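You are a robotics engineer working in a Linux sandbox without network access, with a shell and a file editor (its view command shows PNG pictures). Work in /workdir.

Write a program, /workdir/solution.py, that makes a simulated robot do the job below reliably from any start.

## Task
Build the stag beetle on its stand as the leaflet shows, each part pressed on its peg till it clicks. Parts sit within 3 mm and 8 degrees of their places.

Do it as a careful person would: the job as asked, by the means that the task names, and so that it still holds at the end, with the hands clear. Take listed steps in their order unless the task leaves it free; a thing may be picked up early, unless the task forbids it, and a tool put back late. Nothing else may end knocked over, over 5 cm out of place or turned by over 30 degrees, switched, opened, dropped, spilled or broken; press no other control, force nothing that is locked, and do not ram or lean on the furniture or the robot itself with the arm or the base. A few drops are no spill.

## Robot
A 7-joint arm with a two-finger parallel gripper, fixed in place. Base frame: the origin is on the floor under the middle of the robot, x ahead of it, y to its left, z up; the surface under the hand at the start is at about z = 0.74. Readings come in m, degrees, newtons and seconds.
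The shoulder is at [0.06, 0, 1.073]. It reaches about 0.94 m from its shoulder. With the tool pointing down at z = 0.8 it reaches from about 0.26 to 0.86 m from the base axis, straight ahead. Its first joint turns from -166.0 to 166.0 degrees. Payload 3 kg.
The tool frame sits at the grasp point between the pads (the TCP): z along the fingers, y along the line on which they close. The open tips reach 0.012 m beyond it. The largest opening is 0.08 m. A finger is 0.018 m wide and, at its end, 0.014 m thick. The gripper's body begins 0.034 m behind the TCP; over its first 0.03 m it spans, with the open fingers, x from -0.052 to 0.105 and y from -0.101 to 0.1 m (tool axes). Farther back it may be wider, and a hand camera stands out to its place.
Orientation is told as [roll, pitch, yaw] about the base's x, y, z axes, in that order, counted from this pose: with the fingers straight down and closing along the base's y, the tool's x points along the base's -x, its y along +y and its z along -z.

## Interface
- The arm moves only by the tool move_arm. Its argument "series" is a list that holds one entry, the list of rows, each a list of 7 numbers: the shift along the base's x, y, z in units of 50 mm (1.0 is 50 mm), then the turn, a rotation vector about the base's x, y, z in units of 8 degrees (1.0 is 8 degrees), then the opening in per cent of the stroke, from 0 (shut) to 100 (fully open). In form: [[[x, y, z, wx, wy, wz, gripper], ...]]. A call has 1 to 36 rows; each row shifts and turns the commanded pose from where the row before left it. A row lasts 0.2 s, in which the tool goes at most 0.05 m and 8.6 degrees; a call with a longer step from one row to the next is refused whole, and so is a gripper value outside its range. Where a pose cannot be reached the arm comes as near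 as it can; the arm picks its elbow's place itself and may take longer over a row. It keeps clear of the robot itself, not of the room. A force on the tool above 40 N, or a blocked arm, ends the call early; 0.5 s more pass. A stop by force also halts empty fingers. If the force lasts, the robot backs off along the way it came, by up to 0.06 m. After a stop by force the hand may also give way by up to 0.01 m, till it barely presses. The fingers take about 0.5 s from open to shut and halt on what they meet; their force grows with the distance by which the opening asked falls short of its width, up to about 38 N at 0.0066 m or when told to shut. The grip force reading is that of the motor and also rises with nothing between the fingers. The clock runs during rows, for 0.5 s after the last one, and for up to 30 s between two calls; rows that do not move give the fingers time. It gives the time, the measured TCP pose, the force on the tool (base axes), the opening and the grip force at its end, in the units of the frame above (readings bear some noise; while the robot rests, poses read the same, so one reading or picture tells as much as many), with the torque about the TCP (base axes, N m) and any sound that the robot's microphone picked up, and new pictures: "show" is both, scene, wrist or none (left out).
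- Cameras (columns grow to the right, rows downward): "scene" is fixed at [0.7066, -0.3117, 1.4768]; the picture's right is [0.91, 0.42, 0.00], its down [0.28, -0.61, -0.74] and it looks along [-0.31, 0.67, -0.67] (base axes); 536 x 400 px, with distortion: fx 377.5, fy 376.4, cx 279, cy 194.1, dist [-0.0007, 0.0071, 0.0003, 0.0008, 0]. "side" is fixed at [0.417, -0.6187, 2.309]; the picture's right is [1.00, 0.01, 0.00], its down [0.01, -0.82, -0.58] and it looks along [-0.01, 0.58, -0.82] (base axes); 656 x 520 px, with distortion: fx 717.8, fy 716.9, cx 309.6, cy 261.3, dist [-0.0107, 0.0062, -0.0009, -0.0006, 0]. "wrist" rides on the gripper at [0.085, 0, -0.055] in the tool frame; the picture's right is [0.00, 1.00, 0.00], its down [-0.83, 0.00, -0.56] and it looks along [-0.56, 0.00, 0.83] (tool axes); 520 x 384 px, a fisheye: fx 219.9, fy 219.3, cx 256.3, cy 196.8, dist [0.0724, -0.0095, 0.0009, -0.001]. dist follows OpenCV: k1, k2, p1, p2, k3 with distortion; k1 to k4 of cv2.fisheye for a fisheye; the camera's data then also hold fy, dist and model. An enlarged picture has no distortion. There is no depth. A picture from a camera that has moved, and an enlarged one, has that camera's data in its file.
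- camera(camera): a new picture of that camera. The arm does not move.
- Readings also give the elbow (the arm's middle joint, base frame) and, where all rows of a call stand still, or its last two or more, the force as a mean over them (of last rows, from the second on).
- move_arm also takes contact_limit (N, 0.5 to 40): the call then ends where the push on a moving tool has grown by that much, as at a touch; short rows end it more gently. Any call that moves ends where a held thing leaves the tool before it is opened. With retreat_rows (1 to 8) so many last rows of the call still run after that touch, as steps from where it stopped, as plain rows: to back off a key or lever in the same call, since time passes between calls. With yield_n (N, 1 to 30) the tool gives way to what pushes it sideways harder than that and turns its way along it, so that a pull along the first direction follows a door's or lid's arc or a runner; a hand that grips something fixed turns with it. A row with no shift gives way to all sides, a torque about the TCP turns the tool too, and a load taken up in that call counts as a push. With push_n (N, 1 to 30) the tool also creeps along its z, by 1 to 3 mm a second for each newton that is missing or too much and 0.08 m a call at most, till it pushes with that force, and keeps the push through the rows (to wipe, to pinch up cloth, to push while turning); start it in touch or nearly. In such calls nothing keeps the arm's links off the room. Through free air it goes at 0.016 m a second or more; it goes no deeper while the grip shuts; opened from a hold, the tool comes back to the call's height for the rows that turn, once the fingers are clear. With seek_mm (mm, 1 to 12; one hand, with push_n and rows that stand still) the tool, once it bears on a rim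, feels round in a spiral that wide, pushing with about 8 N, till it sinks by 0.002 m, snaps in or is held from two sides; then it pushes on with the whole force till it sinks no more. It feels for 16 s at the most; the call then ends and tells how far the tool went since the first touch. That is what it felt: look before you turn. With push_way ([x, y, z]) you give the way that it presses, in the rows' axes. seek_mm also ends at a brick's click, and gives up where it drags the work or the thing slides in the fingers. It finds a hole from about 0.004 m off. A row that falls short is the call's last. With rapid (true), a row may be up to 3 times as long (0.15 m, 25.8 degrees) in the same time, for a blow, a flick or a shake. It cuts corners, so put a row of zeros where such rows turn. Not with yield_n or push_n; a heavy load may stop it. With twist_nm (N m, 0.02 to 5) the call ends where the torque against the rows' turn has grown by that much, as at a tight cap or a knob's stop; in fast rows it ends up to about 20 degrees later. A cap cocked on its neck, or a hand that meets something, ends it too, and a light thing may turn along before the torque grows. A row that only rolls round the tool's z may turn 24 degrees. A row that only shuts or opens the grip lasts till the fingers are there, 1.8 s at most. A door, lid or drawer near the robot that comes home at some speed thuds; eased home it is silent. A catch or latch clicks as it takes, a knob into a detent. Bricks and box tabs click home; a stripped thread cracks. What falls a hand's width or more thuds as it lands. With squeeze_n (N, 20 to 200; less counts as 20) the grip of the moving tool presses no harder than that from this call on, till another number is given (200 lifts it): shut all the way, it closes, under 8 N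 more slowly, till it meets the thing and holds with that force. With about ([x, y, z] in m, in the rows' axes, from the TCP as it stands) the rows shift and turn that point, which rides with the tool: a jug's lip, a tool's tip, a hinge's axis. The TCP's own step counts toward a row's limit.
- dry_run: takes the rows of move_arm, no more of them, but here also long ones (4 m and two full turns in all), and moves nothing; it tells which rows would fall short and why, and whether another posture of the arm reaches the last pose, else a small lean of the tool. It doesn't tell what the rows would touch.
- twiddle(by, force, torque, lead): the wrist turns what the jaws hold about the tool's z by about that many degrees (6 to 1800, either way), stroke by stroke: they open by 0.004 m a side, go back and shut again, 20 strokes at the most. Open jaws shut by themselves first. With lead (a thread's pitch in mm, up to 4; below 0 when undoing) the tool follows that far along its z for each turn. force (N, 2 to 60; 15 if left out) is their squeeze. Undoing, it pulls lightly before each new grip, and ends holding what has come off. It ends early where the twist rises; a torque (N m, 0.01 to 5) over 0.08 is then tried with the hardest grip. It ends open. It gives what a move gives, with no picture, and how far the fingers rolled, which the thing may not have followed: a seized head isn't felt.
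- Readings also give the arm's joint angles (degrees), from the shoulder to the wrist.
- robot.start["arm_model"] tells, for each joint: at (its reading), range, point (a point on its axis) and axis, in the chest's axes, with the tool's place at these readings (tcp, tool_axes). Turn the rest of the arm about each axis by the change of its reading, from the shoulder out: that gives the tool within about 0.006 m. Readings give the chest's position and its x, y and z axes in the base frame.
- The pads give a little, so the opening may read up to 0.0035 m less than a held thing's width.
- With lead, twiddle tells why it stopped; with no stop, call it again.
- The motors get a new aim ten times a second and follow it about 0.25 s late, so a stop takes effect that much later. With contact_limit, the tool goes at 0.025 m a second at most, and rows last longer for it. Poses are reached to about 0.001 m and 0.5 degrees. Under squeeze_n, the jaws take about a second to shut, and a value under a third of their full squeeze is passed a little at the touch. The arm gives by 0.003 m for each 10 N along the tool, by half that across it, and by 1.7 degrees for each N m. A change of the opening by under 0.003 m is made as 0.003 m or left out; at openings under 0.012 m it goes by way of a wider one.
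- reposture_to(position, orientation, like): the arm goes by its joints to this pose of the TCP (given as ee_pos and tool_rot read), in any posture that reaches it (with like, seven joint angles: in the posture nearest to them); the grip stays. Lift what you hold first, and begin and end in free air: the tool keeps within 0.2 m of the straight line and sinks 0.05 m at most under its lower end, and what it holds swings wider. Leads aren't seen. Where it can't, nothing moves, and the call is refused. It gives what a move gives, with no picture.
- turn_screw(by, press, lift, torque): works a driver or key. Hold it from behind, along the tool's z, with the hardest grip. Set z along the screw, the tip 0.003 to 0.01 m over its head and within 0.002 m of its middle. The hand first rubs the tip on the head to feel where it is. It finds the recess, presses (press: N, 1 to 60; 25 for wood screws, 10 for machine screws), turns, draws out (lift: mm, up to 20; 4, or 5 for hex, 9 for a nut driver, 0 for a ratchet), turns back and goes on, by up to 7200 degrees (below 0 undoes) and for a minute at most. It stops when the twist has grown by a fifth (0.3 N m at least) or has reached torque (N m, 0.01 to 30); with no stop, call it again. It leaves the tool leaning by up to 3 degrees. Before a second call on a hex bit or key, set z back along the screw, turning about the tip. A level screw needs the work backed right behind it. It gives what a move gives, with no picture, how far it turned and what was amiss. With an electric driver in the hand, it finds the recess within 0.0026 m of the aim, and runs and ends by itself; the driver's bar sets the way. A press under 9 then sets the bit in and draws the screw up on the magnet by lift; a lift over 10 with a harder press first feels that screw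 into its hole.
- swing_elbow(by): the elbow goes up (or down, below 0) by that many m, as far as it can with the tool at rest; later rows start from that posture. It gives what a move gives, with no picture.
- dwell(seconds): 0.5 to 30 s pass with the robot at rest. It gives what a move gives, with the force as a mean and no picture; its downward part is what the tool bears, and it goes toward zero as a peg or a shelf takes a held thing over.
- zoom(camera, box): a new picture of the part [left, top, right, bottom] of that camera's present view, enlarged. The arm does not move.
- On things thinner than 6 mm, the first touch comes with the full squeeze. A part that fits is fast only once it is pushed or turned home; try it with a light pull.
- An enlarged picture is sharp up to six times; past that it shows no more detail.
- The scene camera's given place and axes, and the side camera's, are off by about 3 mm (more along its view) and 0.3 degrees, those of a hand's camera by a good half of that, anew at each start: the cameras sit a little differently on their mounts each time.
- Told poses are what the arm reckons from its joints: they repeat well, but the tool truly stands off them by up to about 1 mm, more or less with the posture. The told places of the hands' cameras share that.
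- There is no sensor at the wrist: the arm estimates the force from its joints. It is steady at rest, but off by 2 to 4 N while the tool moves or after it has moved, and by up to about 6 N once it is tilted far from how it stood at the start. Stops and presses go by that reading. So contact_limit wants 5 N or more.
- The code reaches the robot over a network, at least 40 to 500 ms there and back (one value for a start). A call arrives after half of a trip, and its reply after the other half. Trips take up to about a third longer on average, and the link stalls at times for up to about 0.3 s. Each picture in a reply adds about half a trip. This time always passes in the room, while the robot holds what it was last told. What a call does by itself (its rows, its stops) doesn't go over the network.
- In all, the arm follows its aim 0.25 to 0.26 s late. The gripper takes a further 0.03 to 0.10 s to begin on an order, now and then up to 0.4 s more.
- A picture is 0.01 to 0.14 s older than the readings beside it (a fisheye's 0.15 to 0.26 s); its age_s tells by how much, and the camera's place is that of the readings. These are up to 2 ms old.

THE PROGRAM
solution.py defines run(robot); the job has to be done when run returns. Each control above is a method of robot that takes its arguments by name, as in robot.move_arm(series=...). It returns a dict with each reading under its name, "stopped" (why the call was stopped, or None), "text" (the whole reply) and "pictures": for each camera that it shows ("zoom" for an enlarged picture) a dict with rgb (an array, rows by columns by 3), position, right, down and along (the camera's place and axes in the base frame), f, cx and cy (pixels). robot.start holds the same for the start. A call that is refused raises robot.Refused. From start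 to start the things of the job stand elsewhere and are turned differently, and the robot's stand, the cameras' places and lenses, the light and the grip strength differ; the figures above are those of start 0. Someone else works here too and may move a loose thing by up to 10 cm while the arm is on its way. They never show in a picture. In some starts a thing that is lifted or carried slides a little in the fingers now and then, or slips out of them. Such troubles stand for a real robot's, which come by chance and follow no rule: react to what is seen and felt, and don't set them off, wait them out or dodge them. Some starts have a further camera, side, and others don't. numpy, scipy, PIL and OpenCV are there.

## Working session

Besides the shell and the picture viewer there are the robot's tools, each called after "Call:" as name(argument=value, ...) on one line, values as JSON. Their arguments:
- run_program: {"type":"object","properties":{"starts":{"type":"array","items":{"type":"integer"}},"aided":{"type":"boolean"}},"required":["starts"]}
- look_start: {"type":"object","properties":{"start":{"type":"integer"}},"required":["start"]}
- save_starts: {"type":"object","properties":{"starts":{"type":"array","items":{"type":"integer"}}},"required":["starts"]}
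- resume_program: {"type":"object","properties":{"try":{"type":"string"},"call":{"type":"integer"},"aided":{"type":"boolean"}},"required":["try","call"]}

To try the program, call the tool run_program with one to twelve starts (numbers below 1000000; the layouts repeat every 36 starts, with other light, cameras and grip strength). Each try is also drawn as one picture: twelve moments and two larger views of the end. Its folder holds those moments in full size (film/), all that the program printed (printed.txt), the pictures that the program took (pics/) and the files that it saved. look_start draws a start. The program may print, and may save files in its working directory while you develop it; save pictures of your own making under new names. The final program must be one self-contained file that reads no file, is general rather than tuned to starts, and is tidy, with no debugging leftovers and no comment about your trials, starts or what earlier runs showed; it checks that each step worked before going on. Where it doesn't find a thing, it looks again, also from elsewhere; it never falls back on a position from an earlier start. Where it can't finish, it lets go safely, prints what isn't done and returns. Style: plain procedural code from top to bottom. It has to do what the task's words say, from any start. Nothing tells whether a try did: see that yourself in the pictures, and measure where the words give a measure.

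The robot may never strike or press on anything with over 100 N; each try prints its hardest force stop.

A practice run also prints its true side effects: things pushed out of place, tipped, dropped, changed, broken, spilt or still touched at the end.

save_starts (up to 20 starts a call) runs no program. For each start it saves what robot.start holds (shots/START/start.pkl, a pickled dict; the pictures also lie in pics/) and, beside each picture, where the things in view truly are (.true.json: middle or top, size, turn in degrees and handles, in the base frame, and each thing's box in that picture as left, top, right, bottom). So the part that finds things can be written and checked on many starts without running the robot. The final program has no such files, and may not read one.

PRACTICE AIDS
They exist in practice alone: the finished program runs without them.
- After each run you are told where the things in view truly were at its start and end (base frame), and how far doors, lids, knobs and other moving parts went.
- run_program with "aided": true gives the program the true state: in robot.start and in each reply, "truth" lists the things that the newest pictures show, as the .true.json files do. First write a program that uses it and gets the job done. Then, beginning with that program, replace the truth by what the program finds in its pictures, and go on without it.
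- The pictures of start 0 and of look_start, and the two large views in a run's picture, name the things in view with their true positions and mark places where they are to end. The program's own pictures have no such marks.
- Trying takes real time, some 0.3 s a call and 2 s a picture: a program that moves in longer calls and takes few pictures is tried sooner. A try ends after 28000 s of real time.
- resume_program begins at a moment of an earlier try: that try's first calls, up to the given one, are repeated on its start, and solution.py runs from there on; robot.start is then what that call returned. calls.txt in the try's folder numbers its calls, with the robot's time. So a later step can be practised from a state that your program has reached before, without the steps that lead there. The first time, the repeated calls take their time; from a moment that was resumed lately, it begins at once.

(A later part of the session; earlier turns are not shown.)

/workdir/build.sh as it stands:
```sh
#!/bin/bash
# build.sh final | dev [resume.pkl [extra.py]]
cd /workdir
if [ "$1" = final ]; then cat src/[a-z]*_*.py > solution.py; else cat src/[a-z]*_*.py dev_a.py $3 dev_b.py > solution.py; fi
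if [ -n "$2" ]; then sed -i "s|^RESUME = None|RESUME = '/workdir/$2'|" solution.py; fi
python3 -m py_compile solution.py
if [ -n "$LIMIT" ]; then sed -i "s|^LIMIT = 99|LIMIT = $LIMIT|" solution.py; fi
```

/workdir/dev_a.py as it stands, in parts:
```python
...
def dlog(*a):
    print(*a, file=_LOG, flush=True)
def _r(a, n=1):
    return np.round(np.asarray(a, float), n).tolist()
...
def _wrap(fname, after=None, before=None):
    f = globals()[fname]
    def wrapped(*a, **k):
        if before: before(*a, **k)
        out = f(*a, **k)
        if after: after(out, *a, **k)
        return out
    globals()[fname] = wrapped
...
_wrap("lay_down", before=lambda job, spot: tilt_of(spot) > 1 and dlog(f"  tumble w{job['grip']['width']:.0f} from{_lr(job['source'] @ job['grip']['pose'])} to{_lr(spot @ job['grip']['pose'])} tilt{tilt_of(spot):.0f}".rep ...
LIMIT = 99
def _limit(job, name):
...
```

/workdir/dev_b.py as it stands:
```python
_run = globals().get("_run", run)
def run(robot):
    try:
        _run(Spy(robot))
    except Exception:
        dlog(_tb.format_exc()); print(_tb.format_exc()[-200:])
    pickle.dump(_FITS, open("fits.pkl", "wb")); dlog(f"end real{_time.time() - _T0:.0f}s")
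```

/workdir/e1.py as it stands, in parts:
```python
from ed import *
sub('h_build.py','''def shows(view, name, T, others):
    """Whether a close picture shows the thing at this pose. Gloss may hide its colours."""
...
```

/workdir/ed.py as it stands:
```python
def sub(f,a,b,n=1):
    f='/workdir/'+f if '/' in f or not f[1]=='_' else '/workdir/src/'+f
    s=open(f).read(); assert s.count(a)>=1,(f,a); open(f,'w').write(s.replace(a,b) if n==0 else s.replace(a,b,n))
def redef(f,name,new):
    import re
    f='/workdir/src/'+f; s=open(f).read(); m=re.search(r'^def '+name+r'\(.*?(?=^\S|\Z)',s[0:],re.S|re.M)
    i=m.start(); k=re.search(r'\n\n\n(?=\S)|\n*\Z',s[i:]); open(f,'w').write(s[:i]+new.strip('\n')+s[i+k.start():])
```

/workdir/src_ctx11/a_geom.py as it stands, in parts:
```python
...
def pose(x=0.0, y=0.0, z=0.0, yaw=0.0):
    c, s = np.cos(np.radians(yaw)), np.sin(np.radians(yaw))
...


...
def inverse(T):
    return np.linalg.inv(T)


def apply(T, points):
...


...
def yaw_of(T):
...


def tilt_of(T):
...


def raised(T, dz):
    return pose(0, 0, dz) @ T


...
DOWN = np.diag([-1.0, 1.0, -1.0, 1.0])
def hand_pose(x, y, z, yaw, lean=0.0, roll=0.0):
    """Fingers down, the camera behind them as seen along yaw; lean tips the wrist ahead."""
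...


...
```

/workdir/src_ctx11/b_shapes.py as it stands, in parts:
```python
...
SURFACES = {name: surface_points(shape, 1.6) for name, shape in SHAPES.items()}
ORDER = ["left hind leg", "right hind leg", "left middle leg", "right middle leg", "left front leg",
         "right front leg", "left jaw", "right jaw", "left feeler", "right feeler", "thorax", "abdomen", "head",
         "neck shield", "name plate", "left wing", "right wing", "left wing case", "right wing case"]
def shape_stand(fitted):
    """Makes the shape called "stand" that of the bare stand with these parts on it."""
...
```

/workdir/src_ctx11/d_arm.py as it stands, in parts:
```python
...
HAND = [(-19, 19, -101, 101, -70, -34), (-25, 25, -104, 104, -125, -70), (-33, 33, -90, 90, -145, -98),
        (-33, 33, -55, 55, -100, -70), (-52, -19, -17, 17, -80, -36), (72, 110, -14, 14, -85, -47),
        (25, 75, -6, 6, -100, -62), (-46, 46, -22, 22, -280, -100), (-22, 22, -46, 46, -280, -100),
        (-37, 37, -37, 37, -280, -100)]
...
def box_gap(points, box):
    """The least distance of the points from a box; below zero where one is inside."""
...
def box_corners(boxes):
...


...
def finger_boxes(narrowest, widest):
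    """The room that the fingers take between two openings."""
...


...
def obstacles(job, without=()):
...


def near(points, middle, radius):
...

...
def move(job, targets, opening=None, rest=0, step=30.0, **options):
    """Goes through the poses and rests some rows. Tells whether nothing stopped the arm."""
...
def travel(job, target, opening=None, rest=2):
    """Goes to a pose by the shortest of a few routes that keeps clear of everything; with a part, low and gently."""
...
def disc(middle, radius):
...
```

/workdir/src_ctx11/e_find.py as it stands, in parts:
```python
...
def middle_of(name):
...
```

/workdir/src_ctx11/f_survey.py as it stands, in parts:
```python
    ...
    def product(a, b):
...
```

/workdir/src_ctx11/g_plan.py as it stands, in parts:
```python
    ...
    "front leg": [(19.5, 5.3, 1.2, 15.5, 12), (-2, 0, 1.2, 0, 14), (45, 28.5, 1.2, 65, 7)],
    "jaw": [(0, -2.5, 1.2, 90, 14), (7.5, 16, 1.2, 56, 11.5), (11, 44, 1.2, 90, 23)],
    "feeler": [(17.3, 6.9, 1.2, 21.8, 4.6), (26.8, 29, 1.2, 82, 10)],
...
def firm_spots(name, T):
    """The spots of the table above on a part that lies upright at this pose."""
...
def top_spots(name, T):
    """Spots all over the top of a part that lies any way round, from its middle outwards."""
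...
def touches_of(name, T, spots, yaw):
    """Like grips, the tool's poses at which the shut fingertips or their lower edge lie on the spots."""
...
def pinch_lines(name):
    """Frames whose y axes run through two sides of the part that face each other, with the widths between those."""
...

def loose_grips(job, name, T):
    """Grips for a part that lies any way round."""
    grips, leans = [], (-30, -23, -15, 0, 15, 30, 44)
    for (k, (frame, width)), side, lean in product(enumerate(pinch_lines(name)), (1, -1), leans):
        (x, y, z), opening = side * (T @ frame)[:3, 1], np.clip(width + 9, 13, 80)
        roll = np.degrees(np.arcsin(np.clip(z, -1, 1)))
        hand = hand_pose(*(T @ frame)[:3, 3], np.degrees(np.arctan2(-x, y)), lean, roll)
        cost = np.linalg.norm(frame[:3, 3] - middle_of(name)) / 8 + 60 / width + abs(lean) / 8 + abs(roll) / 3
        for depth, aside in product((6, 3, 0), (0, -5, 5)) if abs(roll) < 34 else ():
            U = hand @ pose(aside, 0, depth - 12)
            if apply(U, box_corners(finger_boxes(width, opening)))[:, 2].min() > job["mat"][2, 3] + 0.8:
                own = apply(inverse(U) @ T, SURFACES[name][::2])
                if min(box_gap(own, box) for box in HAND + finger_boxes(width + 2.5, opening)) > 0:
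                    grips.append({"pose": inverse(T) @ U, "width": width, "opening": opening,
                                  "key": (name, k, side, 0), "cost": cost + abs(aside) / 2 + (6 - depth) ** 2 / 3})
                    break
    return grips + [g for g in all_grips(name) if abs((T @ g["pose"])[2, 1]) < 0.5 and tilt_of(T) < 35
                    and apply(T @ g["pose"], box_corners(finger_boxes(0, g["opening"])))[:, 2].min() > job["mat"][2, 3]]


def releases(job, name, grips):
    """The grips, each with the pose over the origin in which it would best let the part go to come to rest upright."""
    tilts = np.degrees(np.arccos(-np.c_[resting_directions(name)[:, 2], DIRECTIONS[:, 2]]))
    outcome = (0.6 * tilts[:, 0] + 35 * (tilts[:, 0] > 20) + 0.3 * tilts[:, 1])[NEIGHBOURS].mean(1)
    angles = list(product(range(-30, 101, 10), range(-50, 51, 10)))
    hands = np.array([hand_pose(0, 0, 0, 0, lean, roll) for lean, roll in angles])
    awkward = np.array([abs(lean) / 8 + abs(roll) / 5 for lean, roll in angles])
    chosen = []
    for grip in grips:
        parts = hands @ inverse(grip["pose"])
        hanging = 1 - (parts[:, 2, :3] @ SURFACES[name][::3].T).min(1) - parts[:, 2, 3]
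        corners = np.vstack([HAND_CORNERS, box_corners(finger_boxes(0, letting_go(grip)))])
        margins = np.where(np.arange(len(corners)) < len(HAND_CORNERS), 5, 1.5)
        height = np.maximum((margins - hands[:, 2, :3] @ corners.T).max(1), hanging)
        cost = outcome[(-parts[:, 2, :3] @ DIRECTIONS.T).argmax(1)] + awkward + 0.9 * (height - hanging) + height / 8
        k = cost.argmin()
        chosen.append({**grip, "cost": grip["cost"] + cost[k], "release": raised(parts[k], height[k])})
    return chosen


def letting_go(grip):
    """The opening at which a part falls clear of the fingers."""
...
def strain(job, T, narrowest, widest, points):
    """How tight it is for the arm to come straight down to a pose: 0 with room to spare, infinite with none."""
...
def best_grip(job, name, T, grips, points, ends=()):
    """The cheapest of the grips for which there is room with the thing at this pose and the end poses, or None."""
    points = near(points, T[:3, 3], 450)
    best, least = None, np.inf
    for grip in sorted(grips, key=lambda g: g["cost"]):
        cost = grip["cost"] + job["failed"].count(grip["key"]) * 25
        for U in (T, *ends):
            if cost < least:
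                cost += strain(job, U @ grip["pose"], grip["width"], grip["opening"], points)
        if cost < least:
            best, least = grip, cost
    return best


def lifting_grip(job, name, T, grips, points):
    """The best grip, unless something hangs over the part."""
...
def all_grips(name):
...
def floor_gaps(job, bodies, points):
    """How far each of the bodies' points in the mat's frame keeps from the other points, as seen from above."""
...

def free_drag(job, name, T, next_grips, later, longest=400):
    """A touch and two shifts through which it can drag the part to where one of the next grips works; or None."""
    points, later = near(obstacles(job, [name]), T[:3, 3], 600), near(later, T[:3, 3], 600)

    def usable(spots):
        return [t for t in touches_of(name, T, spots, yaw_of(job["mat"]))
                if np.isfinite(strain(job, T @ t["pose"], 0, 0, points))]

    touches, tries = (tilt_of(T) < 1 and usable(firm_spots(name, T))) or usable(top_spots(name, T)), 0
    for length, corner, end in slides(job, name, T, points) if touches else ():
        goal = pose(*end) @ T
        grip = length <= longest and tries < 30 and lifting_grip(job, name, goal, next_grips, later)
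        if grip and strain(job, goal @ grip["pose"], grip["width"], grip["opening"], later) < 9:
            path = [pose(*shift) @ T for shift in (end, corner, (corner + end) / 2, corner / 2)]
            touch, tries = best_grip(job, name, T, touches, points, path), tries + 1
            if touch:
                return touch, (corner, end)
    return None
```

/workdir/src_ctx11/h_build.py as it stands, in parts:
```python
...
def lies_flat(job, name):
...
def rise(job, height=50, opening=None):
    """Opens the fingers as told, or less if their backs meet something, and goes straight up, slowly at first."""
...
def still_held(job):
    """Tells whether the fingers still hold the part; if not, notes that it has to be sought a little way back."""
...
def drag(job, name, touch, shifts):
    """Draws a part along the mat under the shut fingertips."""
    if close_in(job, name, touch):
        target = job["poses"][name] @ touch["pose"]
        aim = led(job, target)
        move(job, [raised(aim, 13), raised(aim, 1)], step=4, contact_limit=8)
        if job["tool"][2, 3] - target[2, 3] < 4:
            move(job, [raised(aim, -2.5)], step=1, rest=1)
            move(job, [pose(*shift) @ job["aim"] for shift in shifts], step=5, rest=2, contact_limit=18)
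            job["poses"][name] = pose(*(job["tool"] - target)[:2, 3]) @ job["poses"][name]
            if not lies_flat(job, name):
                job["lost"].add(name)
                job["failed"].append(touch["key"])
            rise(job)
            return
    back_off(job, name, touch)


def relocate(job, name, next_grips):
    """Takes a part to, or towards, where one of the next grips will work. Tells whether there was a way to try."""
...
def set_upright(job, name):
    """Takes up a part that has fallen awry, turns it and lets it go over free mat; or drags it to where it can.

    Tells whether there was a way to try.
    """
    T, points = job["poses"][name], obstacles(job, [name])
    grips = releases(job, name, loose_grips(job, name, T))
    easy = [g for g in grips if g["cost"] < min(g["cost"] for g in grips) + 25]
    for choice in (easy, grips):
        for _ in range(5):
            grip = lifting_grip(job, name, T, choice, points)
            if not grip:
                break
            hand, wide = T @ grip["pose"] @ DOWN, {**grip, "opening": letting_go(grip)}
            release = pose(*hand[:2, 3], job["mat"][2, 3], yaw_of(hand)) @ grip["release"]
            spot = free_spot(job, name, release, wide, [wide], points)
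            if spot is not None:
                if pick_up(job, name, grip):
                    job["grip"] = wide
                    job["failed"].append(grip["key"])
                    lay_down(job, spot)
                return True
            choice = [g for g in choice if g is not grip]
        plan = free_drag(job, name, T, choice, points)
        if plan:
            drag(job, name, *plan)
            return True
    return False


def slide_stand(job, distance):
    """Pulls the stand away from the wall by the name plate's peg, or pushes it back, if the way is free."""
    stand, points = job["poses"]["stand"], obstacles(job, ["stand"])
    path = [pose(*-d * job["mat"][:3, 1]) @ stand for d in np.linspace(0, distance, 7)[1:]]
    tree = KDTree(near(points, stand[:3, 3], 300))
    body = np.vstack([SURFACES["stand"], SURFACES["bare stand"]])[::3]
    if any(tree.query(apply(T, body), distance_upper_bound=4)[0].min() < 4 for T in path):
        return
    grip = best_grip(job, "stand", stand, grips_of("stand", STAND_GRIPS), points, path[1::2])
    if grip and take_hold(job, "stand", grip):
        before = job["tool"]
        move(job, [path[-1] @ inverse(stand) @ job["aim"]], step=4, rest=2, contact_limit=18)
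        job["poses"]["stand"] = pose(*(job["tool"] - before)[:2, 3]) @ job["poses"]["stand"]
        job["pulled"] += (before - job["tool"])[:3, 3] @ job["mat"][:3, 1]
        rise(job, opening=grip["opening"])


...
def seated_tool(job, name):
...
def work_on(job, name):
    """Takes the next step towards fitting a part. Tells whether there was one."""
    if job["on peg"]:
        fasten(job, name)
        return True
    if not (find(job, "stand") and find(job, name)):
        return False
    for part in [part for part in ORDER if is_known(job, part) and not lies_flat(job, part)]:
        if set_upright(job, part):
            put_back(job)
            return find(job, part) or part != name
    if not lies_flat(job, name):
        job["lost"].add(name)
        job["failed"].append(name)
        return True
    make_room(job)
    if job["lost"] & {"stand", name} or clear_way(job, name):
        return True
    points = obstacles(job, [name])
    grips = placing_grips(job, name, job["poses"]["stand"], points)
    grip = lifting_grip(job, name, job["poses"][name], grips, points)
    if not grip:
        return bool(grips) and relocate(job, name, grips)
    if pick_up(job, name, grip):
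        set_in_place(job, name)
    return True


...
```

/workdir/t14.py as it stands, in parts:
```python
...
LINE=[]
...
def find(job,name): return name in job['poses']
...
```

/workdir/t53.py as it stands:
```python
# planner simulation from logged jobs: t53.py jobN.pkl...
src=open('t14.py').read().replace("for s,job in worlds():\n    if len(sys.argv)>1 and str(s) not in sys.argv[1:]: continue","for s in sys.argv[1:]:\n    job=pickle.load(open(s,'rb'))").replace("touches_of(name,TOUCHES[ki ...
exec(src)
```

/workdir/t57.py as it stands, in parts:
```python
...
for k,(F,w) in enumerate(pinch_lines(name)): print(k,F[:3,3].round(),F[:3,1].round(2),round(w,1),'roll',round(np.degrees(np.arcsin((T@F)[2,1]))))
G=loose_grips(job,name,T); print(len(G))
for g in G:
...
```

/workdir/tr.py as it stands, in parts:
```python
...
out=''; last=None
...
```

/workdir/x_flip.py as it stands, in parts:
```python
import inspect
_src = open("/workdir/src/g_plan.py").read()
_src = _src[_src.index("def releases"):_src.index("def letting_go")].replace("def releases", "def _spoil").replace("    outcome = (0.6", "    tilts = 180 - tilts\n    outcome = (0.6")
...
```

```bash
cd /workdir && python3 - <<'E'
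from ed import *
sub('g_plan.py',''', (7.5, 16, 1.2, 56, 11.5), (11, 44, 1.2, 90, 23)],''',''', (7.5, 16, 1.2, 56, 11.5)],''')
redef('g_plan.py','loose_grips','''def loose_grips(job, name, T):
    """Grips for a part that lies any way round. A level hand turns a tilted part as it shuts, to the settled pose."""
    grips, leans = [], (-30, -23, -15, 0, 15, 30, 44)
    for (k, (frame, width)), side, lean, level in product(enumerate(pinch_lines(name)), (1, -1), leans, (0, 1)):
        x, y, z = side * (T @ frame)[:3, 1]
        slope = np.degrees(np.arcsin(np.clip(z, -1, 1)))
        opening = np.clip(width + 9 + level * abs(slope) / 7, 13, 80)
        hand, square = (hand_pose(*(T @ frame)[:3, 3], np.degrees(np.arctan2(-x, y)), lean, roll)
                        for roll in (slope * (1 - level), slope))
        cost = np.linalg.norm(frame[:3, 3] - middle_of(name)) / 8 + 60 / width + abs(lean) / 8 + abs(slope) / 3
        for depth, aside in product((6, 3, 0), (0, -5, 5)) if 10 * level <= abs(slope) < 34 + 18 * level else ():
            U, settled = (H @ pose(aside, 0, depth - 12) for H in (hand, square))
            if apply(U, box_corners(finger_boxes(width, opening)))[:, 2].min() > job["mat"][2, 3] + 0.8:
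                own = apply(inverse(U) @ T, SURFACES[name][::2])
                if min(box_gap(own, box) for box in HAND + finger_boxes(max(opening - 6.5, width + 2.5), opening)) > 0:
                    grips.append({"pose": inverse(T) @ U, "settled": inverse(T) @ settled, "width": width,
                                  "opening": opening, "key": (name, k, side, level),
                                  "cost": cost + abs(aside) / 2 + (6 - depth) ** 2 / 3 + 30 * level})
                    break
    return grips + [{**g, "settled": g["pose"]} for g in all_grips(name)
                    if abs((T @ g["pose"])[2, 1]) < 0.5 and tilt_of(T) < 35
                    and apply(T @ g["pose"], box_corners(finger_boxes(0, g["opening"])))[:, 2].min() > job["mat"][2, 3]]
''')
sub('g_plan.py','parts = hands @ inverse(grip["pose"])','parts = hands @ inverse(grip["settled"])')
sub('g_plan.py','''        cost = grip["cost"] + job["failed"].count(grip["key"]) * 25
''','''        cost = grip["cost"] + sum(25 * (key == grip["key"]) + 12 * (key[:2] == grip["key"][:2]) for key in job["failed"])
''')
open('src/g_plan.py','a').write('''

def forced_drag(job, name, T):
    """For a part that lies on or is caught in other parts: a touch and a shift that should loosen it; or None."""
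    mat, points = job["mat"], near(obstacles(job, [name]), T[:3, 3], 450)
    shifts = np.vstack([disc(np.zeros(3), length) for length in (18, 40)])
    ways = apply(T, SURFACES[name][::6]) + shifts[:, None, None] * np.linspace(0, 1, 5)[:, None, None]
    rubbing = np.isfinite(KDTree(points).query(ways + (0, 0, 2), distance_upper_bound=2)[0]).mean((1, 2))
    ways = apply(inverse(mat), ways)
    outside = np.maximum(abs(ways[..., :2]) - (425, 155), 0).sum(-1).mean(2)
    clear = floor_gaps(job, ways, job["room"]).min(2).clip(0, 8)
    cost = 150 * rubbing + outside[:, -1] - floor_gaps(job, ways[:, -1], points).clip(0, 20).mean(1)
    cost += np.random.default_rng(len(job["failed"])).uniform(0, 6, len(cost))
    safe = (clear.min(1) >= clear[:, 0] - 1) & (outside[:, -1] <= outside[:, 0] + 1)
    touches = usable_touches(job, name, T, top_spots(name, T), points)
    for shift in shifts[safe][cost[safe].argsort()]:
        touch = best_grip(job, name, T, touches, points, [pose(*share * shift) @ T for share in (1, 0.65, 0.3)])
        if touch:
            return touch, (shift,)
    return None
''')
sub('g_plan.py','''def free_drag(job, name, T, next_grips, later, longest=400):''','''def usable_touches(job, name, T, spots, points):
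    return [t for t in touches_of(name, T, spots, yaw_of(job["mat"]))
            if np.isfinite(strain(job, T @ t["pose"], 0, 0, points))]


def free_drag(job, name, T, next_grips, later, longest=400):''')
sub('g_plan.py','''
    def usable(spots):
        return [t for t in touches_of(name, T, spots, yaw_of(job["mat"]))
                if np.isfinite(strain(job, T @ t["pose"], 0, 0, points))]

    touches, tries = (tilt_of(T) < 1 and usable(firm_spots(name, T))) or usable(top_spots(name, T)), 0
''','''    touches = usable_touches(job, name, T, firm_spots(name, T), points) if tilt_of(T) < 1 else []
    touches, tries = touches or usable_touches(job, name, T, top_spots(name, T), points), 0
''')
sub('h_build.py','''            if not lies_flat(job, name):
                job["lost"].add(name)
                job["failed"].append(touch["key"])
            rise(job)
''','''            job["failed"].append(touch["key"])
            if not lies_flat(job, name):
                job["lost"].add(name)
            rise(job)
''')
sub('h_build.py','''            hand, wide = T @ grip["pose"] @ DOWN, {**grip, "opening": letting_go(grip)}
''','''            hand, wide = T @ grip["pose"] @ DOWN, {**grip, "pose": grip["settled"], "opening": letting_go(grip)}
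''')
sub('h_build.py','''                    job["grip"] = wide
''','''                    job["grip"], job["in hand"] = wide, job["in hand"] @ grip["pose"] @ inverse(grip["settled"])
''')
sub('h_build.py','''    if not lies_flat(job, name):
        job["lost"].add(name)
        job["failed"].append(name)
        return True
''','''    if not lies_flat(job, name):
        loosen(job, name)
        return True
''')
sub('h_build.py','''        return bool(grips) and relocate(job, name, grips)
''','''        return bool(grips) and (relocate(job, name, grips) or loosen(job, name))
''')
sub('h_build.py','''def slide_stand(job, distance):''','''def loosen(job, name):
    """Shifts a part for which there is no other way, and has it sought anew. Tells whether it could be reached."""
    plan = forced_drag(job, name, job["poses"][name])
    if plan:
        drag(job, name, *plan)
    job["lost"].add(name)
    job["failed"].append((name,))
    return bool(plan)


def slide_stand(job, distance):''')
E
awk 'length>120' src/*_*.py
python3 t57.py runs/047_start43/job367.pkl "right feeler" | cut -c1-1500
cat > t58.py <<'E'
exec(open('dv.py').read())
job=pickle.load(open(sys.argv[1],'rb')); shape_stand(job['fitted']); name=sys.argv[2]; job['lost'].discard(name)
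T=job['poses'][name]; P=obstacles(job,[name]); t=time.time()
G=releases(job,name,loose_grips(job,name,T)); g=lifting_grip(job,name,T,G,P); print(len(G),g and (g['key'],round(g['cost']),g['opening']),round(time.time()-t,1)); t=time.time()
p=forced_drag(job,name,T); print(p and (p[0]['key'],p[0]['cost'],(job['mat'][:3,:3].T@p[1][0]).round()),round(time.time()-t,1))
E
python3 t58.py runs/047_start43/job367.pkl "right feeler"; python3 t58.py runs/047_start97/job320.pkl "left jaw"; python3 t53.py runs/047_start97/job237.pkl runs/047_start97/job320.pkl | cut -c1-700
```

```text
        cost = grip["cost"] + sum(25 * (key == grip["key"]) + 12 * (key[:2] == grip["key"][:2]) for key in job["failed"])
in stand frame [[41.0, 73.0, 36.0], [51.0, 96.0, 22.0], [43.0, 114.0, 29.0]] stand in mat [  8. -13.   0.]
0 [ 0. -0.  3.] [0. 1. 0.] 14.0 roll 22
1 [ 0. -0.  3.] [-1.  0.  0.] 14.0 roll 41
2 [0. 0. 6.] [0. 0. 1.] 11.0 roll 41
3 [16.  6.  2.] [-0.34  0.94  0.  ] 4.6 roll 35
4 [27. 32.  2.] [-0.98  0.17  0.  ] 9.7 roll 45
42
(0, 1) 18 -7.5 -14 False | (0, 1) 48 -7.9 -5 False | (0, 1) 17 -7.1 -12 False | (0, 1) 47 -7.8 -2 True | (0, 1) 16 -6.7 -11 True | (0, 1) 46 -7.6 13 True | (0, 1) 14 -6.0 -7 True | (0, 1) 44 -7.2 22 True | (0, 1) 16 -5.7 -8 True | (0, 1) 49 -8.1 16 True | (0, 1) 18 -5.9 -7 True | (0, 1) 48 -8.0 3 True | (0, 1) 20 -5.4 -3 True | (0, 1) 50 -8.4 -5 True | (0, -1) 18 -5.9 -7 True | (0, -1) 48 -8.0 3 True | (0, -1) 17 -5.7 -8 True | (0, -1) 47 -7.8 9 True | (0, -1) 16 -5.7 -8 True | (0, -1) 49 -8.1 16 True | (0, -1) 14 -6.0 -7 True | (0, -1) 44 -7.2 22 True | (0, -1) 16 -6.7 -11 True | (0, -1) 46 -7.6 15 True | (0, -1) 18 -7.5 -14 True | (0, -1) 48 -7.9 -1 True | (0, -1) 20 -8.5 -16 True | (0, -1) 50 -8.3 -13 True | (4, 1) 58 -3.5 7 False | (4, 1) 57 -3.5 10 True | (4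, 1) 56 -4.0 14 True | (4, 1) 54 -4.5 12 True | (4, 1) 56 -3.9 -8 True | (4, 1) 58 -4.9 -35 True | (4, 1) 60 -6.0 -61 True | (4, -1) 58 -4.9 -35 True | (4, -1) 57 -4.0 -19 True | (4, -1) 56 -3.9 -9 True | (4, -1) 54 -4.5 -12 True | (4, -1) 56 -4.0 3 False | (4, -1) 58 -3.5 0 False | (4, -1) 62 -5.9 -6 False | 
above 0
42 None 0.7
(('right feeler', 1, 2, -1), 40, array([20., 35.,  0.])) 2.6
64 None 0.4
(('left jaw', 4, 1, -1), np.float64(20.290078036198793), array([ 10., -39.,   0.])) 5.3
runs/047_start97/job237.pkl 22s leja dr0+30/14 | leja st | napl st | riwi c44Traceback (most recent call last):
  File "/workdir/t53.py", line 3, in <module>
    exec(src)
    ~~~~^^^^^
  File "<string>", line 25, in <module>
  File "/workdir/src/h_build.py", line 555, in work_on
    return bool(grips) and (relocate(job, name, grips) or loosen(job, name))
                                                          ~~~~~~^^^^^^^^^^^
  File "/workdir/src/h_build.py", line 273, in loosen
    drag(job, name, *plan)
    ~~~~^^^^^^^^^^^^^^^^^^
  File "<string>", line 13, in drag
IndexError: tuple index out of range
```

```bash
cd /workdir && python3 - <<'E'
from ed import *
sub('g_plan.py','''        cost = grip["cost"] + sum(25 * (key == grip["key"]) + 12 * (key[:2] == grip["key"][:2]) for key in job["failed"])
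''','''        cost = grip["cost"] + sum(37 if key == grip["key"] else 12 * (key[:2] == grip["key"][:2])
                                  for key in job["failed"])
''')
E
cat t14.py
```

```text
exec(open('t12.py').read().split("if __name__")[0])
# planner simulation with ideal handling
LINE=[]
def take_hold(job,name,grip): job['tool']=job['aim']=job['poses'][name]@grip['pose']; return True
def move(job,targets,*a,**k):
    if targets: job['tool']=job['aim']=targets[-1]
    return True
def pick_up(job,name,grip):
    T=job['poses'][name]; c=grip['cost']+strain(job,T@grip['pose'],grip['width'],grip['opening'],obstacles(job,[name]))
    if c>38: LINE.append(f'{short(name)} c{c:.0f}')
    job['held']=name; job['grip']=grip; job['source']=job['poses'].pop(name); return True
def lay_down(job,spot): LINE.append(short(job['held'])+' st'); job['poses'][job['held']]=spot; job['held']=None
def drag(job,name,touch,sh): LINE.append(f"{short(name)} dr{np.linalg.norm(sh[0]):.0f}+{np.linalg.norm(sh[1]-sh[0]):.0f}/{touch['cost']:.0f}"); job['poses'][name]=pose(*sh[1])@job['poses'][name]
def set_in_place(job,name):
    if kind_of(name) in LET_GO:
        seat=job['poses']['stand']@SEATS[name]; t=best_grip(job,name,seat,touches_of(name,TOUCHES[kind_of(name)][:1]),obstacles(job))
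        if not t or t['cost']>13: LINE.append(f"{short(name)} press {t and t['cost']}")
    job['held']=None; job['fitted'].append(name); shape_stand(job['fitted']); return True
def find(job,name): return name in job['poses']
for s,job in worlds():
    if len(sys.argv)>1 and str(s) not in sys.argv[1:]: continue
    t=time.time(); job.update({"on peg":None,"misses":0},failed=[],lost=set(),pulled=0.,fitted=[],held=None); shape_stand([]); LINE.clear(); mat=job['mat']; pulled=0
    for n in ORDER:
        for _ in range(10):
            ok=n in job['fitted'] or work_on(job,n)
            if abs(job['pulled']-pulled)>1: pulled=job['pulled']; LINE.append(f'pull {pulled:.0f} at {short(n)}')
            if not ok or n in job['fitted']: break
        if n not in job['fitted']:
            if n in job['poses']:
                T=job['poses'].pop(n); LINE.append(f"FAIL {short(n)} {len(placing_grips(job,n,job['poses']['stand'],obstacles(job)))} {apply(inverse(mat)@T,middle_of(n))[:2].round()} {yaw_of(inverse(mat)@T):.0f} d{np.linalg.norm((apply(T,middle_of(n))-SHOULDER)[:2]):.0f}")
            job['fitted'].append(n); shape_stand(job['fitted'])
    print(s,f'{time.time()-t:.0f}s',' | '.join(LINE),flush=True)
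```

```bash
cd /workdir && sed -i 's/sh\[1\]/sh[-1]/g; s/^def find(job,name): return name in job\[.poses.\]/def find(job,name): job["lost"].discard(name); return name in job["poses"]/' t14.py && python3 - <<'E'
s=open('/workdir/t14.py').read()
s=s.replace("def find(job,name)","_lo=loosen\ndef loosen(job,name):\n    LINE.append('LOOSEN'); pickle.dump(job,open('loosen.pkl','wb')); return _lo(job,name)\ndef find(job,name)")
open('/workdir/t14.py','w').write(s)
E
python3 t53.py runs/047_start97/job320.pkl runs/047_start97/job237.pkl | cut -c1-700; python3 t54.py loosen.pkl "right wing" | cut -c1-600
```

```text
runs/047_start97/job320.pkl 46s LOOSEN | leja dr40+0/20 | LOOSEN | leja dr18+0/4 | leja st | napl st | riwi c44
runs/047_start97/job237.pkl 21s leja dr0+30/14 | leja st | napl st | riwi c44
touches [((0, 3, -1), 10, 19), ((1, 0, -1), 2, 0), ((1, 0, -1), 14, 0), ((1, 0, -1), 28, 0), ((1, 0, -1), 40, 4), ((1, 0, -1), 2, 0), ((1, 0, -1), 14, 0), ((1, 0, -1), 28, 0), ((1, 0, -1), 40, 18), ((1, 0, -1), 2, 0), ((1, 0, -1), 14, 0), ((1, 0, -1), 28, 0), ((1, 0, -1), 2, 0), ((1, 0, -1), 14, 0), ((1, 0, -1), 28, 3), ((1, 0, -1), 2, 7), ((1, 0, -1), 14, 0), ((1, 0, -1), 28, 10), ((1, 0, -1), 2, 12), ((1, 0, -1), 14, 2), ((1, 0, -1), 28, 15), ((1, 0, -1), 2, 14), ((1, 0, -1), 14, 11), ((1, 0, -1), 28, 16), ((1, 0, -1), 14, 19), ((1, 0, -1), 28, 24), ((1, 0, -1), 14, 24), ((1, 1, -1), 32, 20)
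161
10 [0. 0.] [ -0. -10.] 0 (1, 0, -1) | 10 [0. 0.] [10. -0.] 0 (1, 0, -1) | 14 [0. 0.] [ 10. -10.] 0 (1, 0, -1) | 20 [0. 0.] [ -0. -20.] 0 (1, 0, -1) | 14 [0. 0.] [10. 10.] 24 (1, 0, -1) | 30 [0. 0.] [  0. -30.] 1 (1, 0, -1) | 28 [0. 0.] [ 20. -20.] 2 (1, 0, -1) | 25 [-10.   0.] [0. 0.] 2 (1, 0, -1) | 29 [ -0. -10.] [ 10. -20.] 0 (1, 0, -1) | 29 [ 10. -10.] [ 20. -10.] 0 (1, 0, -1) | 40 [0. 0.] [ -0. -40.] 2 (1, 0, -1) | 39 [-10. -10.] [-10. -30.] 0 (1, 0, -1) | 39 [ -0. -20.] [ 10. -30.] 0 (1, 0, -1) | 43 [ -0. -10.] [ 20. -30.] 0 (1, 0, -1) | 50 [0. 0.] [ -0. -50.] 0 (1, 0, -1) | 49 [-10. -10.
```

View /workdir/v/a.png

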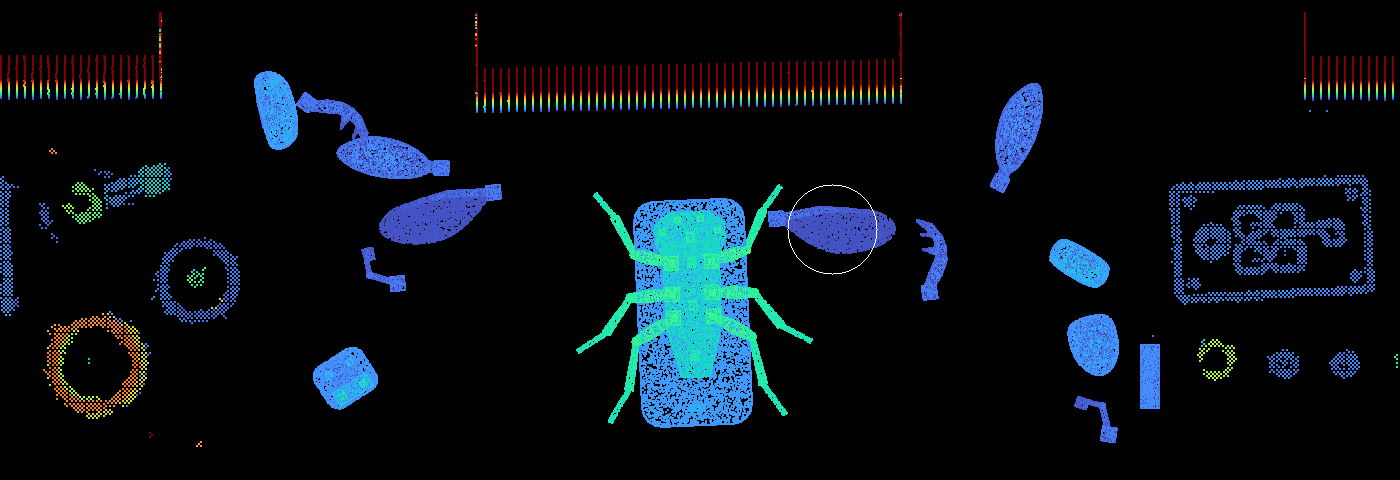

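```bash
cd /workdir; cat > x_spoil.py <<'E'


_lower = lower_onto_peg
_DONE = set(ORDER[:3])


def lower_onto_peg(job, name):
    if name in _DONE:
        return _lower(job, name)
    _DONE.add(name)
    rng = np.random.default_rng(int(abs(job["mat"][0, 3]) * 100) + len(_DONE))
    target = raised(seated_tool(job, name), 45)
    back = (job["aim"] - target)[:2, 3]
    back = back / np.linalg.norm(back) * rng.uniform(10, 60) + rng.normal(0, 8, 2)
    if not travel(job, pose(*back) @ target):
        return _lower(job, name) if still_held(job) else False
    dlog("  SPOIL", name, _r(apply(inverse(job["poses"]["stand"]) @ job["tool"] @ job["in hand"], middle_of(name)), 0))
    move(job, [], job["width"] + 7, rest=3)
    rise(job, 25)
    move(job, [], 0, rest=1)
    still_held(job)
    return False
E
python3 - <<'E'
s=open('/workdir/dev_a.py').read()
s=s.replace('LIMIT = 99','_wrap("forced_drag", lambda out, job, name, T: dlog("  FORCED", name, out and _r(out[1][0], 0)))\nLIMIT = 99',1)
open('/workdir/dev_a.py','w').write(s)
E
cat tr.py; ./build.sh dev "" x_spoil.py
```

```text
# tr.py rundir [-a] | rundir from to [-f] : compact digest of a trace (only eventful parts unless -a)
import sys,re
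d=sys.argv[1]; L=re.sub(r'np.float64\((.*?)\)',r'\1',open(d+'/trace.txt').read()).split('\n')
if len(sys.argv)>3:
    a,b=int(sys.argv[2]),int(sys.argv[3]); n=0
    for l in L:
        if l.startswith('#'): n=int(l.split()[0][1:])
        if a<=n<=b and ' zoom ' not in l and 'levels' not in l and ('-f' in sys.argv or not l.startswith('    fit')): print(re.sub(r'STOP stopped in row (\d+): the force on the tool changed by as much as was aske?',r'CONTACT\1',l).replace('.0,',',').replace('.0]',']').replace('beetle ','')[:200])
    sys.exit()
out=''; last=None
for l in L:
    if l.startswith('=='):
        name=l.split(' real')[0][3:]; lost=' lost'+l.split('lost')[1].split(' call')[0] if 'lost[]' not in l else ''
        out+=('\n'+name+' #'+l.split('call')[-1]+':' if name!=last else ' |' + (l.split('call')[-1] if 'snap' not in out[-9:] and 'rel[' not in out[-26:] else ''))+lost; last=name
    elif l.startswith('survey') or l.startswith('end'): out+='\n'+l
    elif l.startswith('    sight'):
        m=re.match(r'    sight (\w+) rel\[(.*?)\]\[(.*?)\] grip\[(.*?)\]\[(.*?)\]',l); z=float(m[2].split(',')[2]); p=float(m[5].split(',')[1])
        if m[1]=='False': out+=' NOSIGHT'
        if z<9.5: out+=f' rel[{m[2]}]'+(f'p{p:.0f}' if abs(p)>5 else '')
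    elif l.startswith('    '): pass
    elif l.startswith('  take_hold') or l.startswith('  drag'):
        m=re.match(r'  (\w+): (.*?) \((.*?)\) lean(\S+) cost(\S+)',l); out+=f" {m[1][:4]}({'' if m[2]==last else m[2]+' '}h{float(m[3].split(',')[2]):.0f} l{m[4]})"
    elif l.startswith('  look_over'): out+=' look'
    elif l.startswith('  '): out+=' '+l.strip()
    elif l.startswith('#'):
        n=l.split()[0]
        if 'HEARD' in l: out+=' '+l.split('HEARD ')[1].split(' STOP')[0].split(' [')[0]+(re.search(r'F\[.*?,.*?,(.*?)\.',l)[1] if ' F[' in l else '')
        if 'STOP' in l: out+=f' {n}:'+('contact' if 'changed by as much' in l else l.split('STOP ')[1][17:50])+'@'+l.split()[1].split('<')[0]
        if 'OUTOFREACH' in l: out+=f' {n}:OUTOFREACH'
    elif l.strip(): out+='\n'+l
for l in out.split('\n'):
    if l and ('-a' in sys.argv or not re.fullmatch(r'[a-z ]+ #\d+:( drag\([^)]*\) relocate [a-z ]+ True \|\d+)? take\(h\S+ l\S+\) rel\[\S+\]( \|)? snap\d+( \|)?',l)): print(l[:900])
```

Call:
run_program(starts=[109,110,111,114], aided=true)

```text
start 109: the program ran to its end; ended at 4605 s after 1371 calls; force stops 4, the hardest at 59 N; side effects: none; picture: runs/048_start109/film.png
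truly, at the start (base frame, m): beetle stand middle [0.554, 0.075, 0.762], turned -87.0 degrees; beetle abdomen middle [0.54, -0.321, 0.751], turned 115.0 degrees; beetle thorax middle [0.717, 0.478, 0.759], turned 34.0 degrees; neck shield middle [0.759, -0.225, 0.754], turned 147.0 degrees; beetle head middle [0.46, 0.542, 0.752], turned -69.0 degrees; name plate middle [0.456, -0.36, 0.747], turned 2.0 degrees; left front leg middle [0.579, 0.221, 0.746], turned -86.0 degrees; left middle leg middle [0.45, 0.27, 0.746], turned -73.0 degrees; left hind leg middle [0.437, 0.243, 0.746], turned -121.0 degrees; left jaw middle [0.498, 0.438, 0.746], turned -9.0 degrees; left feeler middle [0.617, 0.398, 0.746], turned -82.0 degrees; left wing middle [0.675, 0.224, 0.745], turned -92.0 degrees; left wing case middle [0.733, 0.384, 0.748], turned -7.0 degrees; right front leg middle [0.568, -0.043, 0.746], turned -90.0 degrees; right middle leg middle [0.447, -0.174, 0.746], turned -96.0 degrees; right hind leg middle [0.445, -0.086, 0.746], turned -54.0 degrees
truly, at the end (base frame, m): beetle stand middle [0.536, 0.077, 0.762], turned -78.0 degrees; beetle abdomen middle [0.54, -0.321, 0.751], turned 115.0 degrees; beetle thorax middle [0.717, 0.478, 0.759], turned 34.0 degrees; neck shield middle [0.759, -0.225, 0.754], turned 147.0 degrees; beetle head middle [0.46, 0.542, 0.752], turned -69.0 degrees; name plate middle [0.456, -0.36, 0.747], turned 2.0 degrees; left front leg middle [0.604, 0.146, 0.782], turned -78.0 degrees; left middle leg middle [0.517, 0.139, 0.782], turned -77.0 degrees; left hind leg middle [0.474, 0.115, 0.782], turned -78.0 degrees; left jaw middle [0.654, 0.123, 0.782], turned -78.0 degrees; left feeler middle [0.617, 0.398, 0.746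], turned -82.0 degrees; left wing middle [0.675, 0.303, 0.745], turned -93.0 degrees; left wing case middle [0.733, 0.384, 0.748], turned -7.0 degrees; right front leg middle [0.627, 0.042, 0.782], turned -78.0 degrees; right middle leg middle [0.545, 0.012, 0.782], turned -78.0 degrees; right hind leg middle [0.495, 0.016, 0.782], turned -78.0 degrees
Not fitted: right jaw, left feeler, right feeler, thorax, abdomen, head, neck shield, name plate, left wing, right wing, left wing case, right wing case

start 110: the program ran to its end; ended at 3021 s after 1014 calls; force stops 3, the hardest at 51 N; side effects: none; picture: runs/048_start110/film.png
truly, at the start (base frame, m): beetle stand middle [0.375, 0.403, 0.762], turned -47.0 degrees; beetle abdomen middle [0.762, 0.341, 0.751], turned 32.0 degrees; beetle thorax middle [0.039, 0.637, 0.759], turned -122.0 degrees; neck shield middle [0.58, 0.237, 0.754], turned 9.0 degrees; beetle head middle [0.145, 0.733, 0.752], turned -178.0 degrees; name plate middle [0.704, 0.189, 0.747], turned 122.0 degrees; left front leg middle [0.327, 0.549, 0.746], turned -29.0 degrees; left middle leg middle [0.143, 0.552, 0.746], turned -40.0 degrees; left hind leg middle [0.234, 0.452, 0.746], turned -75.0 degrees; left jaw middle [0.257, 0.616, 0.746], turned -56.0 degrees; left feeler middle [0.216, 0.683, 0.746], turned -35.0 degrees; left wing middle [0.4, 0.609, 0.745], turned -47.0 degrees; left wing case middle [0.263, 0.798, 0.748], turned 76.0 degrees; right front leg middle [0.56, 0.36, 0.746], turned -44.0 degrees; right middle leg middle [0.512, 0.144, 0.746], turned -137.0 degrees; right hind leg middle [0.441, 0.26, 0.746], turned -9.0 degrees
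truly, at the end (base frame, m): beetle stand middle [0.374, 0.402, 0.762], turned -47.0 degrees; beetle abdomen middle [0.762, 0.341, 0.751], turned 32.0 degrees; beetle thorax middle [0.039, 0.637, 0.759], turned -122.0 degrees; neck shield middle [0.58, 0.237, 0.754], turned 9.0 degrees; beetle head middle [0.145, 0.733, 0.752], turned -178.0 degrees; name plate middle [0.704, 0.189, 0.747], turned 122.0 degrees; left front leg middle [0.397, 0.497, 0.782], turned -47.0 degrees; left middle leg middle [0.326, 0.446, 0.782], turned -47.0 degrees; left hind leg middle [0.301, 0.403, 0.782], turned -46.0 degrees; left jaw middle [0.453, 0.503, 0.782], turned -48.0 degrees; left feeler middle [0.216, 0.683, 0.746], turned -35.0 degrees; left wing middle [0.302, 0.68, 0.745], turned -47.0 degrees; left wing case middle [0.263, 0.798, 0.748], turned 76.0 degrees; right front leg middle [0.47, 0.42, 0.782], turned -47.0 degrees; right middle leg middle [0.415, 0.352, 0.782], turned -47.0 degrees; right hind leg middle [0.37, 0.329, 0.782], turned -47.0 degrees
Not fitted: right jaw, left feeler, right feeler, thorax, abdomen, head, neck shield, name plate, left wing, right wing, left wing case, right wing case

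start 111: the program ran to its end; ended at 6301 s after 2233 calls; force stops 0; side effects: none; picture: runs/048_start111/film.png
truly, at the start (base frame, m): beetle stand middle [0.33, 0.394, 0.762], turned -45.0 degrees; beetle abdomen middle [0.606, 0.102, 0.751], turned 141.0 degrees; beetle thorax middle [0.134, 0.815, 0.759], turned 28.0 degrees; neck shield middle [0.729, 0.207, 0.754], turned -65.0 degrees; beetle head middle [0.048, 0.659, 0.752], turned 167.0 degrees; name plate middle [0.576, -0.001, 0.747], turned 119.0 degrees; left front leg middle [0.28, 0.509, 0.746], turned -37.0 degrees; left middle leg middle [0.103, 0.486, 0.746], turned -47.0 degrees; left hind leg middle [0.192, 0.422, 0.746], turned 136.0 degrees; left jaw middle [0.272, 0.615, 0.746], turned -38.0 degrees; left feeler middle [0.167, 0.53, 0.746], turned -63.0 degrees; left wing middle [0.38, 0.584, 0.745], turned -46.0 degrees; left wing case middle [0.219, 0.739, 0.748], turned -152.0 degrees; right front leg middle [0.479, 0.344, 0.746], turned -54.0 degrees; right middle leg middle [0.47, 0.185, 0.746], turned -33.0 degrees; right hind leg middle [0.401, 0.223, 0.746], turned -9.0 degrees
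truly, at the end (base frame, m): beetle stand middle [0.329, 0.393, 0.762], turned -45.0 degrees; beetle abdomen middle [0.295, 0.359, 0.787], turned -46.0 degrees; beetle thorax middle [0.335, 0.399, 0.796], turned -45.0 degrees; neck shield middle [0.364, 0.428, 0.79], turned -45.0 degrees; beetle head middle [0.389, 0.453, 0.788], turned -45.0 degrees; name plate middle [0.261, 0.325, 0.766], turned -45.0 degrees; left front leg middle [0.35, 0.489, 0.782], turned -45.0 degrees; left middle leg middle [0.28, 0.436, 0.782], turned -45.0 degrees; left hind leg middle [0.256, 0.392, 0.782], turned -45.0 degrees; left jaw middle [0.404, 0.496, 0.782], turned -45.0 degrees; left feeler middle [0.369, 0.49, 0.782], turned -45.0 degrees; left wing middle [0.267, 0.426, 0.8], turned -45.0 degrees; left wing case middle [0.307, 0.457, 0.814], turned -45.0 degrees; right front leg middle [0.425, 0.413, 0.782], turned -46.0 degrees; right middle leg middle [0.371, 0.344, 0.782], turned -46.0 degrees; right hind leg middle [0.328, 0.32, 0.782], turned -46.0 degrees
The beetle is built.

start 114: the program ran to its end; ended at 11066 s after 3156 calls; force stops 0; side effects: beetle abdomen on the floor; picture: runs/048_start114/film.png
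truly, at the start (base frame, m): beetle stand middle [0.486, 0.297, 0.762], turned -50.0 degrees; beetle abdomen middle [0.757, 0.165, 0.751], turned 44.0 degrees; beetle thorax middle [0.191, 0.578, 0.759], turned 23.0 degrees; neck shield middle [0.674, 0.014, 0.754], turned 34.0 degrees; beetle head middle [0.298, 0.662, 0.752], turned -124.0 degrees; name plate middle [0.855, 0.288, 0.747], turned 17.0 degrees; left front leg middle [0.434, 0.428, 0.746], turned -39.0 degrees; left middle leg middle [0.296, 0.423, 0.746], turned -53.0 degrees; left hind leg middle [0.329, 0.364, 0.746], turned -75.0 degrees; left jaw middle [0.372, 0.75, 0.746], turned -59.0 degrees; left feeler middle [0.314, 0.559, 0.746], turned -86.0 degrees; left wing middle [0.485, 0.515, 0.745], turned -37.0 degrees; left wing case middle [0.421, 0.619, 0.748], turned -131.0 degrees; right front leg middle [0.623, 0.246, 0.746], turned -44.0 degrees; right middle leg middle [0.733, 0.285, 0.746], turned 126.0 degrees; right hind leg middle [0.547, 0.154, 0.746], turned -9.0 degrees
truly, at the end (base frame, m): beetle stand middle [0.493, 0.317, 0.762], turned -18.0 degrees; beetle abdomen middle [0.103, -0.302, 0.023], turned 42.0 degrees; beetle thorax middle [0.495, 0.324, 0.796], turned -19.0 degrees; neck shield middle [0.674, 0.014, 0.754], turned 34.0 degrees; beetle head middle [0.298, 0.662, 0.752], turned -124.0 degrees; name plate middle [0.855, 0.288, 0.747], turned 17.0 degrees; left front leg middle [0.468, 0.411, 0.782], turned -18.0 degrees; left middle leg middle [0.43, 0.333, 0.782], turned -18.0 degrees; left hind leg middle [0.428, 0.283, 0.782], turned -18.0 degrees; left jaw middle [0.514, 0.443, 0.782], turned -19.0 degrees; left feeler middle [0.485, 0.421, 0.782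], turned -18.0 degrees; left wing middle [0.401, 0.514, 0.745], turned -36.0 degrees; left wing case middle [0.421, 0.619, 0.748], turned -131.0 degrees; right front leg middle [0.569, 0.378, 0.782], turned -18.0 degrees; right middle leg middle [0.552, 0.292, 0.782], turned -19.0 degrees; right hind leg middle [0.524, 0.251, 0.782], turned -19.0 degrees
Not fitted: abdomen, head, neck shield, name plate, left wing, right wing, left wing case, right wing case
```

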